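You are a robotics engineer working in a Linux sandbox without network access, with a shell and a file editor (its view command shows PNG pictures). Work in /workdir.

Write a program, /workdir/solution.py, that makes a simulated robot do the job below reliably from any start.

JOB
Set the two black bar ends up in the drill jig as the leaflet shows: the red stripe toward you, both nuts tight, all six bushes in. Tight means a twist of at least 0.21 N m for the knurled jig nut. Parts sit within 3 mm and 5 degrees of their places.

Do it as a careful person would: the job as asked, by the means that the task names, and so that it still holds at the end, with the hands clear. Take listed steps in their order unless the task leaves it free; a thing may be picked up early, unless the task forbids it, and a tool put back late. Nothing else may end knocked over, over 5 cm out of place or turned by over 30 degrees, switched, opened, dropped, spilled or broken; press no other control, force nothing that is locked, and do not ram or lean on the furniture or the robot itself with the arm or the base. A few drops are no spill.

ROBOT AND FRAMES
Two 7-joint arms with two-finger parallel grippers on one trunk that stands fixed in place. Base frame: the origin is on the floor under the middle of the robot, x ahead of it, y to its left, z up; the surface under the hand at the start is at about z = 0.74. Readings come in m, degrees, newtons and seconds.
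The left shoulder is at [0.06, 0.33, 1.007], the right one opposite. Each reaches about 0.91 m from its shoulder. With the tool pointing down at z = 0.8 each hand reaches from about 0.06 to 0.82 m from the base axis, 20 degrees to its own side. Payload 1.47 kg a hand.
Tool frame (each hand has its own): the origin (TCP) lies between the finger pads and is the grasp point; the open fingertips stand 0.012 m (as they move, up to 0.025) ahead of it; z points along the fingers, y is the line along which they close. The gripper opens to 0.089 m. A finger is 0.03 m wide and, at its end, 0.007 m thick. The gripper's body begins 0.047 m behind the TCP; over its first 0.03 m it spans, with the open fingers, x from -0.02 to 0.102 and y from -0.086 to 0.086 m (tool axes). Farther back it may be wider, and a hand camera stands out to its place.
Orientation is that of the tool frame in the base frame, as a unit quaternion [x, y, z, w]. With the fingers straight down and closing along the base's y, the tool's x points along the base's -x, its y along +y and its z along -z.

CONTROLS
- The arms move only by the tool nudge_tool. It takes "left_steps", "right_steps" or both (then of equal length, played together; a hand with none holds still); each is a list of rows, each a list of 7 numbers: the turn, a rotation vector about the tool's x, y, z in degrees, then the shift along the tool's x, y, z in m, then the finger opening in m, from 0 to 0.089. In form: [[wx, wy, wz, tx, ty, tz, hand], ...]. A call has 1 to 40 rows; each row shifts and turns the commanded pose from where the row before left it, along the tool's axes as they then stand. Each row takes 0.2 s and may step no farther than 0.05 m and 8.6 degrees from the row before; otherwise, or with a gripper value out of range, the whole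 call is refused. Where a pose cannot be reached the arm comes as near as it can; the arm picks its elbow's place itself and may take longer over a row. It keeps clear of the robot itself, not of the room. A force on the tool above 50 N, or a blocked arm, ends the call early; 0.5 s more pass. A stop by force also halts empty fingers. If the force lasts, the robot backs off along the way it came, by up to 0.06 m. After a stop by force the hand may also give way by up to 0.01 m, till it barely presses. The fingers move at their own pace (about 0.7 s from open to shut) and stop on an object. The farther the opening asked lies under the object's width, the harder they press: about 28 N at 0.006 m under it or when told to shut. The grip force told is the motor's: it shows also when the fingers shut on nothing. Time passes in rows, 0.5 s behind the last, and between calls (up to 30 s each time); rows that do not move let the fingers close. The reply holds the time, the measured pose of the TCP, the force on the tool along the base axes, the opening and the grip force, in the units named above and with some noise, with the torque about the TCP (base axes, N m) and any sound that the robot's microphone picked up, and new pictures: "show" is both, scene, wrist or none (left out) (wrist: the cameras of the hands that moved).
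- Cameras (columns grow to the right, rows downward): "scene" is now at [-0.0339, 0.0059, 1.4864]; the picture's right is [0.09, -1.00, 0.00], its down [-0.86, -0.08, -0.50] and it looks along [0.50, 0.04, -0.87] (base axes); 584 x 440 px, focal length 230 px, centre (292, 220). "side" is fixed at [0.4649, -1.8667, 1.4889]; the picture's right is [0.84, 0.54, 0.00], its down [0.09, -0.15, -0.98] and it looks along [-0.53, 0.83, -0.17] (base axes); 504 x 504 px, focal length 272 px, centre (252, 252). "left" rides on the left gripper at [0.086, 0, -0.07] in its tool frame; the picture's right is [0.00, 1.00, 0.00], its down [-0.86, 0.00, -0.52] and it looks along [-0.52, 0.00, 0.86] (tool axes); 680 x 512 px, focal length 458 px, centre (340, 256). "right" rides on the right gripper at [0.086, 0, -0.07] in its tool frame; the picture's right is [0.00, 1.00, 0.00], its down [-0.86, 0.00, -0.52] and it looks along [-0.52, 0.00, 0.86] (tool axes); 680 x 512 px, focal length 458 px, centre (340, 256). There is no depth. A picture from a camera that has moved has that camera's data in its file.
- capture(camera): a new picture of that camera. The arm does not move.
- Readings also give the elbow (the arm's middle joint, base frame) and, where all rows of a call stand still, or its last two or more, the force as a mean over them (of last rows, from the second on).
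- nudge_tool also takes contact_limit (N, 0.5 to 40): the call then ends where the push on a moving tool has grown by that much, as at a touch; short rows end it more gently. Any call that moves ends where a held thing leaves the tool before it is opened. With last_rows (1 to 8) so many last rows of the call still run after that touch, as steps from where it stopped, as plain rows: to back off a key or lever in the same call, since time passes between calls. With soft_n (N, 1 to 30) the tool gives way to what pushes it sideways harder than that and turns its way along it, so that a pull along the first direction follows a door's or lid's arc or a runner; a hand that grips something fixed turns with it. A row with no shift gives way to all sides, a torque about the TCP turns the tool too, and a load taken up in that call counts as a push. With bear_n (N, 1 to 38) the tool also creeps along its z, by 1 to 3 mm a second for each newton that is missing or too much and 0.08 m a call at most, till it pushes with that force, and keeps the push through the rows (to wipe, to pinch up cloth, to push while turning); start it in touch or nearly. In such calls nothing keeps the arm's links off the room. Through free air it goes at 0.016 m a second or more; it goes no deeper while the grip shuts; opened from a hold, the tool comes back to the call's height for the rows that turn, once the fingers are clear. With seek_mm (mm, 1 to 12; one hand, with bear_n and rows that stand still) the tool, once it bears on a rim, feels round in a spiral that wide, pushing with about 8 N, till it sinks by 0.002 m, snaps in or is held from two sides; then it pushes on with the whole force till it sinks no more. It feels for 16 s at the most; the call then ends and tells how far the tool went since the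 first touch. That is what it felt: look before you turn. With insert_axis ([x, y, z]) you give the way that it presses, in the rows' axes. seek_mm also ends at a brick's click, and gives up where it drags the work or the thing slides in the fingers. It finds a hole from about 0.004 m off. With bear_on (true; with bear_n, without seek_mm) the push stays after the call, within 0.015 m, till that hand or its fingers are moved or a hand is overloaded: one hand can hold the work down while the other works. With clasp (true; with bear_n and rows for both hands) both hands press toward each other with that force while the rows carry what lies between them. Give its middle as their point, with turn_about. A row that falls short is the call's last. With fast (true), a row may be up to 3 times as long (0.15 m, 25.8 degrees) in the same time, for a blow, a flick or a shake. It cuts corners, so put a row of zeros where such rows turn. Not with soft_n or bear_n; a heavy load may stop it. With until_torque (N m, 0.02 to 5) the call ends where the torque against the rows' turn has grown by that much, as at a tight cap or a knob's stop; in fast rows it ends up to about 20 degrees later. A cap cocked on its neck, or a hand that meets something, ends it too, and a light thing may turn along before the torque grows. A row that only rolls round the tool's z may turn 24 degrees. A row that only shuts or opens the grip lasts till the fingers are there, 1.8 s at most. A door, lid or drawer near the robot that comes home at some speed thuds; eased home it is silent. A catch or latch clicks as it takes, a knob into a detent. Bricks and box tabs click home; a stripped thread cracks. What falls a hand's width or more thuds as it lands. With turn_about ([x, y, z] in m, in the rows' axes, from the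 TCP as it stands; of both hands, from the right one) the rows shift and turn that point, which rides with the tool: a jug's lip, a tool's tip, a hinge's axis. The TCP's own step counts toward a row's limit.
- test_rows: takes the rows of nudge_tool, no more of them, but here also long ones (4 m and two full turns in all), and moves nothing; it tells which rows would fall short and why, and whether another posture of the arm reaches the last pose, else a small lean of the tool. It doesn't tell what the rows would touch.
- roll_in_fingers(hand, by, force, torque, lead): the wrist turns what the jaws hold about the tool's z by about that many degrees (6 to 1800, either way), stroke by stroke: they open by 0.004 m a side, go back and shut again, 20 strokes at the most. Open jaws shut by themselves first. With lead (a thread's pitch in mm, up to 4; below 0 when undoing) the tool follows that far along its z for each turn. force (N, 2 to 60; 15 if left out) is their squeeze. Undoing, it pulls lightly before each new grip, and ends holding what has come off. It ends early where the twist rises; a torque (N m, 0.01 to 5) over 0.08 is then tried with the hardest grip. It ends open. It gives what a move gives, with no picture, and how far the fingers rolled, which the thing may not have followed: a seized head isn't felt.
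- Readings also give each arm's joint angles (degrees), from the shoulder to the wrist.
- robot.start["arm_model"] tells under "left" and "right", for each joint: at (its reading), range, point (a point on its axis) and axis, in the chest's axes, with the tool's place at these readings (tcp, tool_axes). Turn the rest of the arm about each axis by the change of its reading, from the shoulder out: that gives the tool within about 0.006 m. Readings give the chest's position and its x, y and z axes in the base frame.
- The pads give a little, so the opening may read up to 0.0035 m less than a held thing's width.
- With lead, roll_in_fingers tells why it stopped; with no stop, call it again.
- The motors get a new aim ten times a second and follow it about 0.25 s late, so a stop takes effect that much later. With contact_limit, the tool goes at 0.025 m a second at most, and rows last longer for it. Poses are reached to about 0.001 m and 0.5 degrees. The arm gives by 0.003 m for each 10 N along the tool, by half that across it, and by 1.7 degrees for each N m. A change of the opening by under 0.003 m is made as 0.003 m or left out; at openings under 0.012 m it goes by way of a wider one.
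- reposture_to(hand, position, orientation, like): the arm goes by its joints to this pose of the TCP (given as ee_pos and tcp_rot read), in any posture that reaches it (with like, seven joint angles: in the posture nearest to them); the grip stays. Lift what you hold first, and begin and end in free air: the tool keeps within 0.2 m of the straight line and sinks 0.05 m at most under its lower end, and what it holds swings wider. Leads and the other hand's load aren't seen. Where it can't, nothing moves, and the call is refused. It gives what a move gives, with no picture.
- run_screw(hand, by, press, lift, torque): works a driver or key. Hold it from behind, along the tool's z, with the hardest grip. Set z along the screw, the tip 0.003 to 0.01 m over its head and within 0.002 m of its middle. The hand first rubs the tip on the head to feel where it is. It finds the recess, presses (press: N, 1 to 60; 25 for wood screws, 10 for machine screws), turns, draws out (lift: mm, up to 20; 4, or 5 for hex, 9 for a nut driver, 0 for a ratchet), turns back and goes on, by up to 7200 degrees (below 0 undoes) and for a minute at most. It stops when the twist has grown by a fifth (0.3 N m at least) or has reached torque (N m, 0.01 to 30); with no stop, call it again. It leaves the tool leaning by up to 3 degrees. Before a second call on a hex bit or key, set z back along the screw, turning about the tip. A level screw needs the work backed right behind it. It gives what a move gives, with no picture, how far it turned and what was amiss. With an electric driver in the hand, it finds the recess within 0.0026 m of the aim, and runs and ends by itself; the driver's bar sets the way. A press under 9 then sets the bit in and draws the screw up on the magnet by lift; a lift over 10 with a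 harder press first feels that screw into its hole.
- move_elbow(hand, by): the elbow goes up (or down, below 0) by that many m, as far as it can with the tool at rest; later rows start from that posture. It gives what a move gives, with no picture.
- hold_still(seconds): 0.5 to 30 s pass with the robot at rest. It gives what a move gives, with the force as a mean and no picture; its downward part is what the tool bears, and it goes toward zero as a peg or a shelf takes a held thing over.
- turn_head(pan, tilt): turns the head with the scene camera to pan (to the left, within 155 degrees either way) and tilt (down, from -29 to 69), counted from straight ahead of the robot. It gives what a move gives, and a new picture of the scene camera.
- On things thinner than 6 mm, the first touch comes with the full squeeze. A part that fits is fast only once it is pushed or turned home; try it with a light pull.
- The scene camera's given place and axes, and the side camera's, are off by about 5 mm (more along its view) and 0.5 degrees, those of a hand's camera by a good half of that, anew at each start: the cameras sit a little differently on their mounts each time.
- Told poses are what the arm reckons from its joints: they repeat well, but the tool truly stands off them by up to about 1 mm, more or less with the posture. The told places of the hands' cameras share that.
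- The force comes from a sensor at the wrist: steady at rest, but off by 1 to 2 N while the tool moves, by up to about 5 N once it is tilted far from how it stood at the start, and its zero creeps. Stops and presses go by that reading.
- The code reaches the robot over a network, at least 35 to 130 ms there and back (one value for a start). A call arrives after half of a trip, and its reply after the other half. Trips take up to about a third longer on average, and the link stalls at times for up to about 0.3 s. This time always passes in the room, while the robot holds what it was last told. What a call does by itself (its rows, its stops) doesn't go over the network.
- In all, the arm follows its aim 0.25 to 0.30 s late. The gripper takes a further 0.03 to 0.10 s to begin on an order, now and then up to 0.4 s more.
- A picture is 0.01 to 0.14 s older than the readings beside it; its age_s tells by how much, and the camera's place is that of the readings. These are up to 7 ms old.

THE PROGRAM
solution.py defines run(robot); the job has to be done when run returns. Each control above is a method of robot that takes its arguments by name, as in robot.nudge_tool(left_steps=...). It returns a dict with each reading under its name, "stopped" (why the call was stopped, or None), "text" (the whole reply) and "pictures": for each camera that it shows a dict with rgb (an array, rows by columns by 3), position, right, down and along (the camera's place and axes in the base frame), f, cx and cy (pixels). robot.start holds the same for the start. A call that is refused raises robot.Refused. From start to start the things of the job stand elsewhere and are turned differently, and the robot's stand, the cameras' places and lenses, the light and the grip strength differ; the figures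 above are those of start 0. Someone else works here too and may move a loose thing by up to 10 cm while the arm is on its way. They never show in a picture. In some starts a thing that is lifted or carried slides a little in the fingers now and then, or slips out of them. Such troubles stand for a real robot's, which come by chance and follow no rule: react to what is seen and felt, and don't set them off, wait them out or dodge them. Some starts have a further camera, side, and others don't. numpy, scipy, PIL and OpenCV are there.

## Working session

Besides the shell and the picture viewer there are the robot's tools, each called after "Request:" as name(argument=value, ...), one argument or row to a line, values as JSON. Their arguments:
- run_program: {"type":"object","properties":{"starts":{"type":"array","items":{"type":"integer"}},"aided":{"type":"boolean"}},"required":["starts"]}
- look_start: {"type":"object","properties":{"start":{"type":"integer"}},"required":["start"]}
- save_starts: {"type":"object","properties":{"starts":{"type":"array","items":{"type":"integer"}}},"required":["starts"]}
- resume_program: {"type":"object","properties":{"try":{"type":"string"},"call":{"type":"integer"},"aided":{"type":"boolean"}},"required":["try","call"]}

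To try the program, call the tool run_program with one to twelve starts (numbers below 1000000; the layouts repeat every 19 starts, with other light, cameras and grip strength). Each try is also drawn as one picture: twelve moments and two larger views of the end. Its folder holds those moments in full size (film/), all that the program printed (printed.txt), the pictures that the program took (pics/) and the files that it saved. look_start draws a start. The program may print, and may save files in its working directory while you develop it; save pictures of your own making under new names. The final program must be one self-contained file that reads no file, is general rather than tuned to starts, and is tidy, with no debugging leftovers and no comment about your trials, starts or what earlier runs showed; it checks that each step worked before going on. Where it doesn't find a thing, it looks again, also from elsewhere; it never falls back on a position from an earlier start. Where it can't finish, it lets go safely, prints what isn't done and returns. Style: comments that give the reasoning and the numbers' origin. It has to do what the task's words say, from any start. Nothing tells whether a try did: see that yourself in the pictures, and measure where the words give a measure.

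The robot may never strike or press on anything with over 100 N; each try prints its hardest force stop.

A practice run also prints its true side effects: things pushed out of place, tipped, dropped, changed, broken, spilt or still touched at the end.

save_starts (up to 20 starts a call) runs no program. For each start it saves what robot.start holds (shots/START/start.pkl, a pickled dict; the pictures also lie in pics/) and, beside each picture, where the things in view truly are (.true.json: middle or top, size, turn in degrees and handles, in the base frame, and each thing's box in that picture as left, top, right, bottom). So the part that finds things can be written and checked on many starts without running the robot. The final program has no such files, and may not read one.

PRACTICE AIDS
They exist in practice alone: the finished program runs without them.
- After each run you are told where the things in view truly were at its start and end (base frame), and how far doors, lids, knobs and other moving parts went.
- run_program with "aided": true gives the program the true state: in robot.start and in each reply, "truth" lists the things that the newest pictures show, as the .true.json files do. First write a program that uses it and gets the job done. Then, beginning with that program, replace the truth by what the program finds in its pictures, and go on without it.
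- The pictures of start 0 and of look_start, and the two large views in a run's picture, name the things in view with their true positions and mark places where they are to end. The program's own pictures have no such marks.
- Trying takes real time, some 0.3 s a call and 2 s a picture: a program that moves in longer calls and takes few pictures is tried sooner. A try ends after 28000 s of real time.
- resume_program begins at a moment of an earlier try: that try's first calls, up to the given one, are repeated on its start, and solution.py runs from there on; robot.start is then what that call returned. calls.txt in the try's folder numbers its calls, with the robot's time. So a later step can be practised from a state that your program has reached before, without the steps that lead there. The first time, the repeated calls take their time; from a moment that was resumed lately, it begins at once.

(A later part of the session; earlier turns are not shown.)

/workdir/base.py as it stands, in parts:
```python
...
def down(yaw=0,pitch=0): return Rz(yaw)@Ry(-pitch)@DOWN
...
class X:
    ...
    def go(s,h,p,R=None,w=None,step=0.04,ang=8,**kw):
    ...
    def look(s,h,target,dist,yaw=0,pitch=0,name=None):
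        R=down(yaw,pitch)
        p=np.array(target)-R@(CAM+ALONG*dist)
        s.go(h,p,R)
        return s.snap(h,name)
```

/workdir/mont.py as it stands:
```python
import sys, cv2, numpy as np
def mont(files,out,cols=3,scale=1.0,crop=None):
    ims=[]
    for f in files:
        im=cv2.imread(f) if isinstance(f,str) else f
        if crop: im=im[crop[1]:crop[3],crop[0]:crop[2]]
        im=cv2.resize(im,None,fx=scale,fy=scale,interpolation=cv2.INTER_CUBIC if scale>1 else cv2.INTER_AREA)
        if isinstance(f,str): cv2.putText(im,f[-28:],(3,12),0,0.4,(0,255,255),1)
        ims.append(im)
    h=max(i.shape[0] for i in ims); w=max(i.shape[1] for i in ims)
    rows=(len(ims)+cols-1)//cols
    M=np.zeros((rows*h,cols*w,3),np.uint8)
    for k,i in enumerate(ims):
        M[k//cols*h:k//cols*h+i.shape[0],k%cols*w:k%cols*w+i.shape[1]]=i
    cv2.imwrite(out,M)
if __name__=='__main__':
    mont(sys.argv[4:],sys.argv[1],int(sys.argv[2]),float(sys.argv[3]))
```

View /workdir/v/d.png

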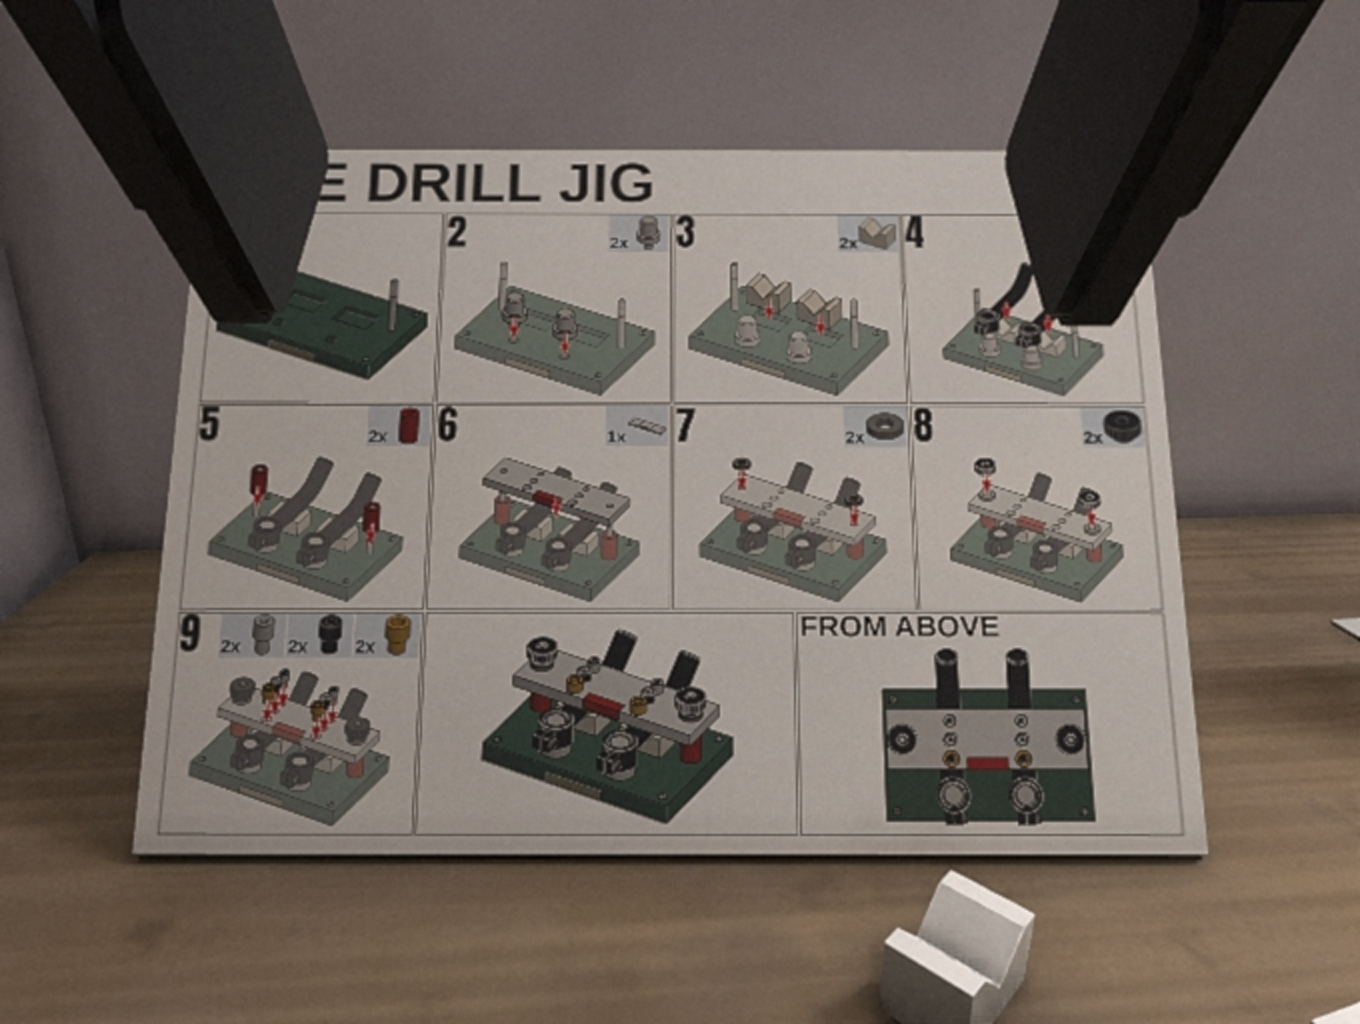

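View /workdir/v/c.png

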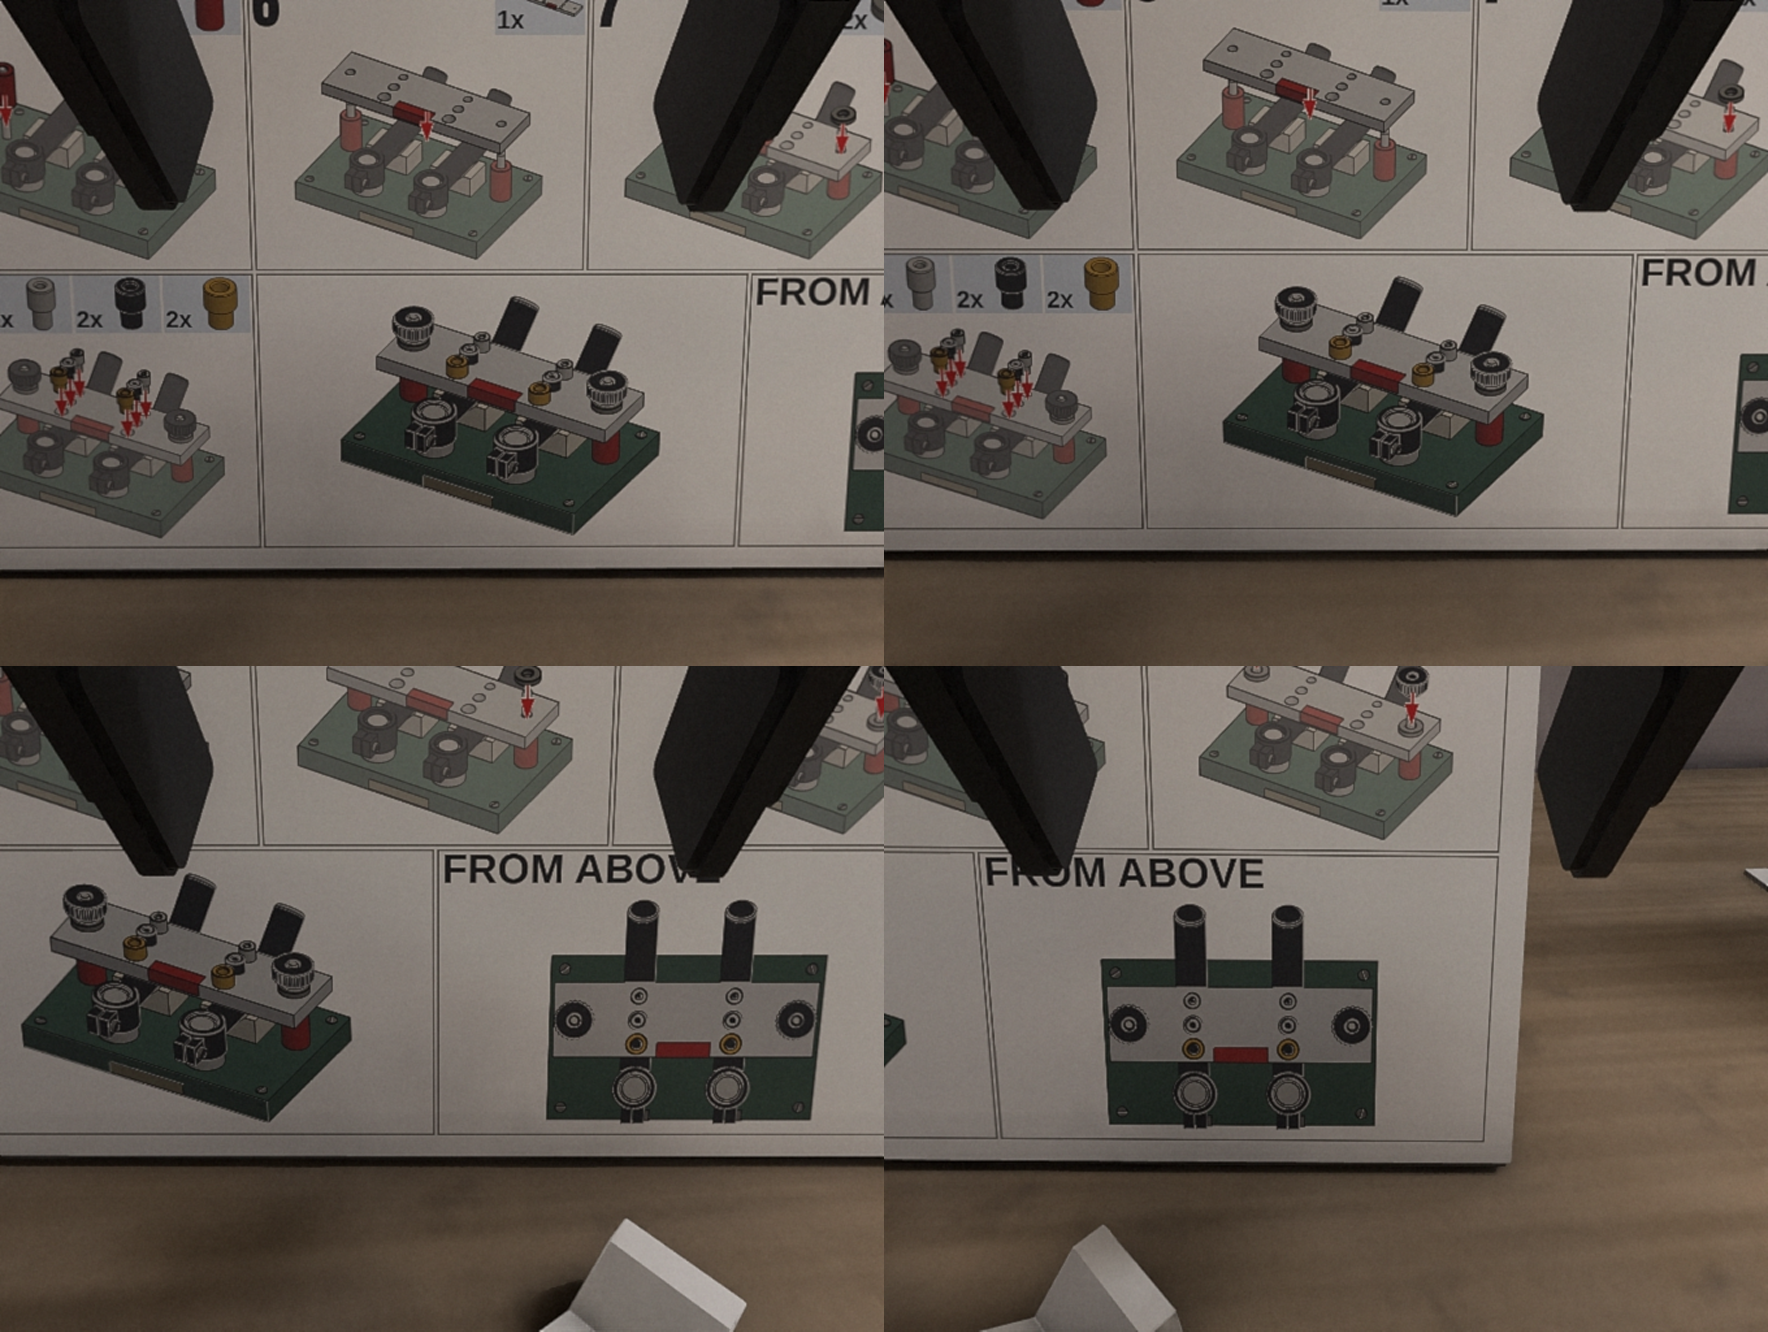

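View /workdir/v/a.png

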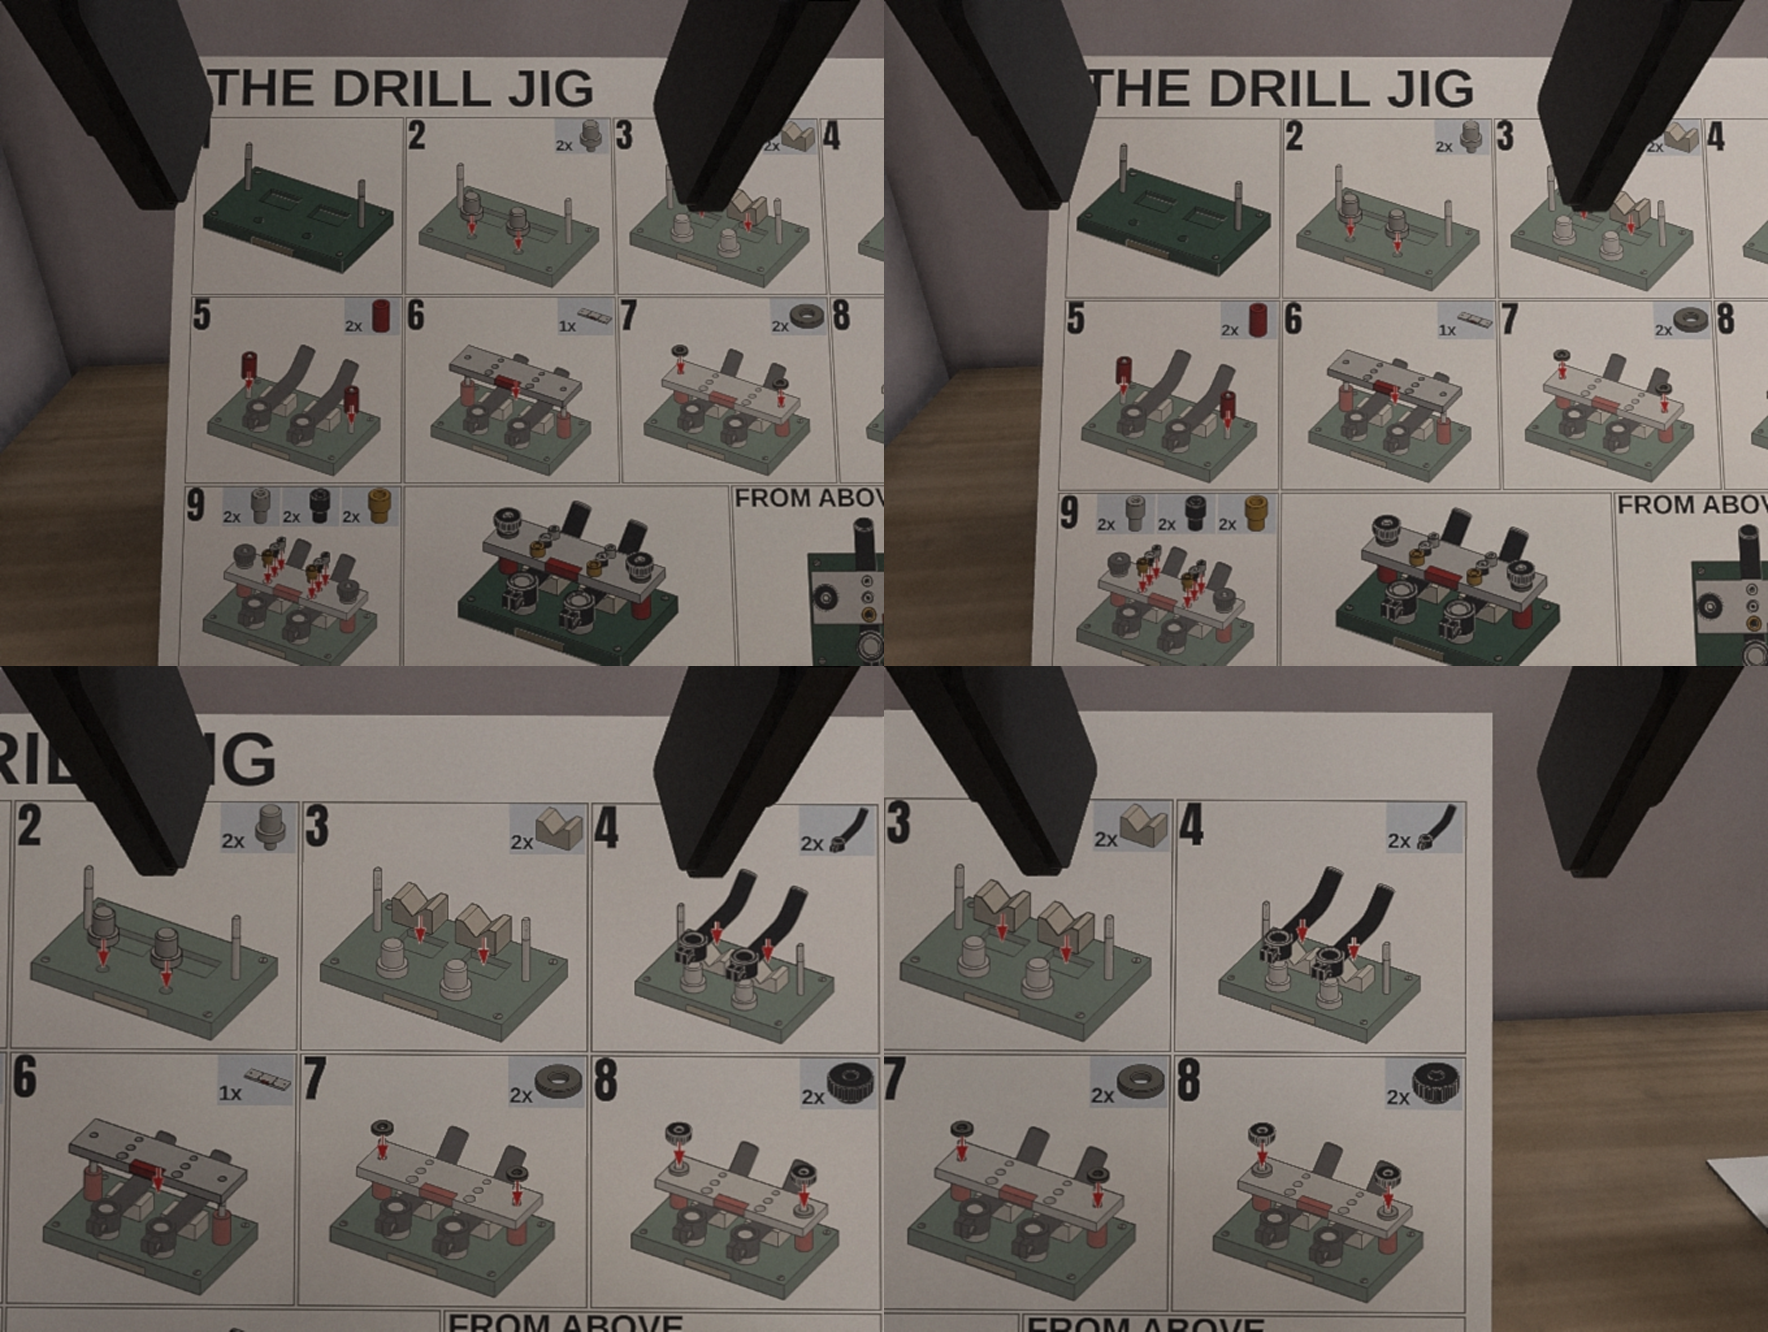

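```bash
cd /workdir; cat base.py > solution.py; cat >> solution.py <<'E'
def run(robot):
    x=X(robot)
    x.go('left',[0.35,0.48,1.1])
    J=[0.465,0.105,0.76]
    x.look('right',J,0.45,0,-31,'top_all')
    x.look('right',J,0.24,0,-31,'jig_top')
    x.look('right',J,0.24,0,0,'jig_obl')
    x.look('right',J,0.24,0,25,'jig_low')
    x.look('right',J,0.24,80,20,'jig_low2')
    x.look('right',[0.351,0.14,0.752],0.22,0,-31,'plate_top')
    x.look('right',[0.351,0.14,0.752],0.22,0,10,'plate_obl')
    x.look('right',[0.509,-0.048,0.755],0.16,0,-31,'saddle_top')
    x.look('right',[0.509,-0.048,0.755],0.17,13,25,'saddle_low')
    x.look('right',[0.425,-0.117,0.755],0.22,0,-31,'bar_top')
    x.look('right',[0.375,-0.115,0.755],0.16,0,-31,'bar_ring')
    x.look('right',[0.425,-0.117,0.755],0.22,87,25,'bar_side')
    x.look('right',[0.337,-0.191,0.755],0.16,0,-31,'nut_top')
    x.look('right',[0.337,-0.191,0.755],0.17,60,25,'nut_low')
    for i,y in enumerate([-0.15,-0.03,0.09]):
        x.look('right',[0.252-(y-0.025)*0.052,y,0.77],0.16,0,-31,f'blk_top{i}')
    x.go('right',[0.35,-0.1,1.0],down())
    for i,y in enumerate([-0.15,-0.03]):
        x.look('right',[0.252-(y-0.025)*0.052,y,0.77],0.17,45,15,f'blk_low{i}')
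    x.go('right',[0.35,-0.2,1.0],down())
    x.look('left',[0.294,0.277,0.76],0.16,0,-31,'sleeve_top')
    x.look('left',[0.294,0.277,0.76],0.18,-70,20,'sleeve_low')
    x.look('left',[0.243,0.2,0.775],0.16,-90,20,'blk_end')
    x.look('left',[0.472,0.349,0.755],0.22,-90,-31,'bar2_top')
    print(x.last['text'])
E
```

```text
(no output)
```

Request:
run_program(
  starts=[0],
  aided=true,
)

```text
start 0: the program ran to its end; ended at 58 s after 49 calls; force stops 0; side effects: mk spindle tipped; mk spindle was pushed out of place; picture: runs/003_start0/film.png
truly, at the start (base frame, m): jig bridge plate middle [0.351, 0.14, 0.746], turned -101.0 degrees; jig spigot middle [0.245, 0.175, 0.77], turned -87.0 degrees; jig saddle middle [0.569, 0.058, 0.754], turned 132.0 degrees; black bar end middle [0.472, 0.349, 0.763], turned 163.0 degrees; jig sleeve middle [0.52, 0.27, 0.757], turned -100.0 degrees; thick washer middle [0.242, 0.23, 0.772], turned -87.0 degrees; jig spigot middle [0.26, -0.125, 0.77], turned -87.0 degrees; jig saddle middle [0.509, -0.048, 0.754], turned -167.0 degrees; black bar end middle [0.425, -0.117, 0.763], turned -3.0 degrees; jig sleeve middle [0.294, 0.277, 0.757], turned 162.0 degrees; thick washer middle [0.263, -0.179, 0.772], turned -87.0 degrees; knurled jig nut middle [0.334, 0.417, 0.748], turned -76.0 degrees; knurled jig nut middle [0.337, -0.191, 0.748], turned 20.0 degrees; jig parts block middle [0.252, 0.025, 0.757], turned -87.0 degrees; jig leaflet middle [0.733, 0.137, 0.873], turned -95.0 degrees; stripped bar end middle [0.486, -0.234, 0.761], turned -180.0 degrees
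truly, at the end (base frame, m): jig bridge plate middle [0.351, 0.14, 0.746], turned -101.0 degrees; jig spigot middle [0.245, 0.175, 0.77], turned -87.0 degrees; jig saddle middle [0.569, 0.058, 0.754], turned 132.0 degrees; black bar end middle [0.472, 0.349, 0.763], turned 163.0 degrees; jig sleeve middle [0.52, 0.27, 0.757], turned -100.0 degrees; thick washer middle [0.242, 0.23, 0.772], turned -87.0 degrees; large drill bush middle [0.251, 0.045, 0.762], turned -87.0 degrees; middle drill bush middle [0.249, 0.085, 0.762], turned -87.0 degrees; jig spigot middle [0.26, -0.125, 0.77], turned -87.0 degrees; jig saddle middle [0.509, -0.048, 0.754], turned -167.0 degrees; black bar end middle [0.425, -0.117, 0.763], turned -3.0 degrees; jig sleeve middle [0.294, 0.277, 0.757], turned 162.0 degrees; thick washer middle [0.263, -0.179, 0.772], turned -87.0 degrees; large drill bush middle [0.254, 0.005, 0.762], turned -87.0 degrees; middle drill bush middle [0.256, -0.035, 0.762], turned -87.0 degrees; small drill bush middle [0.258, -0.075, 0.762], turned -87.0 degrees
5 -0.1   1.  ] err [-0.9 -1.8 -0.5] [ 0.34  0.   -0.23] F [-0.2, -0.1, -0.3] w 0.0888 None [-50.1, 68.4, 122.1, 126.9, -53.1, 99.8, -93.3]
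right go [ 0.2459 -0.1652  0.8424] err [6.5 4.4 8.4] [-0.3   0.95 -2.52] F [0.0, 0.4, 0.1] w 0.0888 None [-122.1, 51.2, 153.0, 178.8, -31.7, 38.7, -161.6]
right go [ 0.2397 -0.0452  0.8424] err [-0.6 -0.2 -0.4] [-0.16 -0.26  0.17] F [-0.3, 0.2, -0.3] w 0.0888 None [-92.2, 24.2, 145.3, 164.4, -39.4, 25.8, -137.2]
right go [ 0.35 -0.2   1.  ] err [ 0.3 -0.4  0. ] [0.23 0.23 0.11] F [-0.7, 0.4, 0.1] w 0.0888 None [-108.5, 40.9, 142.7, 138.9, -23.7, 76.9, -132.8]
left go [0.3312 0.277  0.8157] err [ 8.5 -5.3  8.6] [-3.22 -0.95  2.56] F [0.4, -0.3, -0.5] w 0.0888 None [-90.6, -29.8, 94.6, 137.2, 32.6, 77.5, 160.2]
left go [0.2819 0.3103 0.8365] err [ 0.6 -0.7  0.3] [-0.32 -0.58  0.02] F [0.5, 0.0, 0.5] w 0.0888 None [-32.9, -49.8, 27.0, 177.0, 49.7, 58.6, 65.1]
left go [0.243  0.2199 0.839 ] err [27.9 67.  -3.3] [ 0.2   0.07 14.93] F [0.1, 0.1, 0.3] w 0.0888 stopped in row 3 (left hand): the arm was blocked (forearm on something outside); the commanded pose is now the measured one [17.6, -56.6, -37.8, 181.3, -15.5, 46.7, 109.0]
left go [0.472  0.312  0.8707] err [-200.7  -24.3  -34.7] [-50.24  -6.55  14.21] F [0.2, 0.1, 0.3] w 0.0888 stopped in row 2 (left hand): the arm was blocked (forearm on something outside); the commanded pose is now the measured one [17.6, -56.4, -37.4, 181.2, -15.4, 46.6, 109.3]
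time: 58.2
left_ee_pos: [0.2713, 0.2877, 0.836]
left_tcp_rot: [0.599, 0.783, -0.104, 0.134]
left_force: [0.2, 0.1, 0.3]
left_ft_torque: [0.01, 0.02, -0.03]
left_width: 0.0888
left_gripper_force: 0.0
left_joint angles: [17.6, -56.4, -37.4, 181.2, -15.4, 46.6, 109.3]
left_elbow: [-0.1409, 0.4271, 1.2041]
right_ee_pos: [0.3497, -0.2, 1.0]
right_tcp_rot: [-0.001, 1.0, 0.0, -0.002]
right_force: [0.1, 0.0, -0.2]
right_ft_torque: [0.02, 0.01, 0.0]
right_width: 0.0888
right_gripper_force: 0.1
right_joint angles: [-108.4, 40.8, 142.8, 138.8, -23.8, 77.0, -132.6]
right_elbow: [0.0401, -0.4919, 1.2559]
left joints allow a turn about the tool's z of: [320.0, -90.0]
the left forearm leant on something, up to 37 N
chest position: [0.0001, -0.0004, 1.0072]
chest axes: [[1.0, 0.0, 0.0], [0.0, 1.0, 0.0005], [0.0, -0.0005, 1.0]]
head pan, tilt: [5.0, 60.1]
hardest press of base, trunk or arm so far: 51 N
stops so far: 2
stopped in row 2 (left hand): the arm was blocked (forearm on something outside); the commanded pose is now the measured one
```

```bash
cd /workdir; cut -c1-230 runs/003_start0/printed.txt | head -24; python3 -c "
from mont import *
d='runs/003_start0/'
mont([d+n+'.png' for n in 'top_all jig_top jig_obl jig_low jig_low2 plate_top'.split()],'v/a.png',3,1)
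mont([d+n+'.png' for n in 'plate_obl saddle_top saddle_low bar_top bar_ring bar_side'.split()],'v/b.png',3,1)
mont([d+n+'.png' for n in 'nut_top nut_low blk_top0 blk_top1 blk_top2 blk_low0 blk_low1 sleeve_top sleeve_low'.split()],'v/c.png',3,1)
"
```

```text
left go [0.35 0.48 1.1 ] err [  7.6 -12.4   1.8] [ 2.75  1.15 -2.98] F [13.3, -23.5, 0.9] w 0.0872 None [-73.0, -37.7, 33.8, 121.2, 17.3, 90.1, 132.5]
right go [0.5013 0.105  1.1057] err [-17.9 -44.9 -18.1] [  0.   -14.45   0.  ] F [0.4, 0.1, -0.4] w 0.0888 None [34.4, 45.7, 11.0, 29.3, 3.7, 117.8, -135.5]
right go [0.5019 0.105  0.8957] err [-6.4 -8.8 39.1] [ 0.22 -3.23 -0.06] F [0.1, 0.0, 0.2] w 0.0888 None [33.6, 63.8, 15.2, 24.9, 5.4, 112.8, -135.8]
right go [0.4268 0.105  0.8953] err [0.7 0.  0.3] [-0.23  0.   -0.23] F [-0.1, 0.2, 0.1] w 0.0888 None [32.6, 24.2, 20.3, 98.6, -9.8, 59.1, -123.5]
right go [0.3732 0.105  0.8665] err [ 0.1 -1.2  0.1] [ 0.47  0.04 -0.01] F [0.0, -0.6, 0.0] w 0.0888 None [46.1, 13.7, 14.4, 122.0, -41.7, 38.7, -88.4]
right go [0.4507 0.024  0.8741] err [-0.6  2.4 -0.1] [-0.3   0.04  0.12] F [-0.2, -0.1, -0.2] w 0.0888 None [-36.6, 80.6, 96.6, 120.7, -80.4, 71.3, -175.0]
right go [0.388  0.14   0.8677] err [ 1.3 -1.7  0.4] [ 0.14 -0.04  0.08] F [-0.4, 0.1, 0.4] w 0.0888 None [6.7, 74.7, 81.9, 69.1, -42.9, 96.4, -104.5]
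right go [0.303  0.14   0.8636] err [-1.  -0.2  0.2] [0.23 0.02 0.02] F [-0.4, -0.6, 0.6] w 0.0888 None [0.1, 54.0, 83.4, 111.5, -67.6, 75.0, -73.0]
right go [ 0.5462 -0.048   0.8107] err [ 0.  -0.3  0.4] [-0.11  0.32  0.03] F [-0.5, 0.3, -0.2] w 0.0888 None [-7.3, 77.0, 74.5, 59.2, -47.1, 104.4, -129.2]
right go [ 0.4762 -0.0556  0.8225] err [0.7 0.1 0.1] [-0.2  -0.36 -0.24] F [-0.3, -0.3, -0.2] w 0.0888 None [-43.9, 56.8, 85.1, 133.9, -95.7, 59.1, -95.9]
right go [ 0.462  -0.117   0.8707] err [-0.6  0.3  0.1] [ 0.17 -0.15  0.19] F [0.1, 0.2, 0.0] w 0.0888 None [-33.7, 66.6, 84.0, 95.2, -40.7, 98.7, -121.3]
right go [ 0.4122 -0.115   0.8107] err [ 0.  -0.6 -0.1] [0.06 0.21 0.22] F [-0.4, -0.1, 0.1] w 0.0888 None [-38.6, 68.9, 81.1, 109.2, -44.1, 89.1, -117.6]
right go [ 0.4211 -0.1921  0.8504] err [-2.2 18.7 -7.8] [ -9.81  10.   -18.37] F [0.1, 0.0, 0.3] w 0.0888 None [-64.4, 117.7, 108.8, 138.9, -88.5, 109.0, -175.5]
right go [ 0.3742 -0.191   0.8107] err [-0.9  0.   0.3] [-0.34 -0.04 -0.38] F [0.4, 0.2, 0.1] w 0.0888 None [-55.2, 93.1, 95.7, 121.1, -60.2, 108.0, -107.3]
right go [ 0.3202 -0.2202  0.8225] err [ 7.2  3.3 -1.8] [-3.53  6.37 -6.64] F [-0.1, -0.1, -0.3] w 0.0888 None [-102.2, 100.6, 95.4, 167.5, -87.6, 82.8, -167.5]
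right go [ 0.2983 -0.15    0.8257] err [-0.9  0.1 -0.2] [-0.22 -0.04  0.06] F [0.0, 0.1, 0.1] w 0.0888 None [-56.3, 81.2, 93.7, 134.2, -50.9, 93.4, -102.1]
right go [ 0.292  -0.03    0.8257] err [0.6 0.5 0.6] [ 0.16  0.1  -0.28] F [-0.5, -0.1, -0.1] w 0.0888 None [-33.5, 80.8, 90.7, 122.3, -50.6, 86.9, -93.3]
right go [0.2858 0.09   0.8257] err [-0.3 -0.5  0.8] [-0.13 -0.15  0.39] F [-0.2, 0.4, 0.0] w 0.0888 None [-10.4, 80.8, 87.9, 103.9, -50.6, 85.1, -89.8]
right go [ 0.35 -0.1   1.  ] err [-0.9 -1.8 -0.5] [ 0.34  0.   -0.23] F [-0.2, -0.1, -0.3] w 0.0888 None [-50.1, 68.4, 122.1, 126.9, -53.1, 99.8, -93.3]
right go [ 0.2459 -0.1652  0.8424] err [6.5 4.4 8.4] [-0.3   0.95 -2.52] F [0.0, 0.4, 0.1] w 0.0888 None [-122.1, 51.2, 153.0, 178.8, -31.7, 38.7, -161.6]
right go [ 0.2397 -0.0452  0.8424] err [-0.6 -0.2 -0.4] [-0.16 -0.26  0.17] F [-0.3, 0.2, -0.3] w 0.0888 None [-92.2, 24.2, 145.3, 164.4, -39.4, 25.8, -137.2]
right go [ 0.35 -0.2   1.  ] err [ 0.3 -0.4  0. ] [0.23 0.23 0.11] F [-0.7, 0.4, 0.1] w 0.0888 None [-108.5, 40.9, 142.7, 138.9, -23.7, 76.9, -132.8]
left go [0.3312 0.277  0.8157] err [ 8.5 -5.3  8.6] [-3.22 -0.95  2.56] F [0.4, -0.3, -0.5] w 0.0888 None [-90.6, -29.8, 94.6, 137.2, 32.6, 77.5, 160.2]
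left go [0.2819 0.3103 0.8365] err [ 0.6 -0.7  0.3] [-0.32 -0.58  0.02] F [0.5, 0.0, 0.5] w 0.0888 None [-32.9, -49.8, 27.0, 177.0, 49.7, 58.6, 65.1]
```

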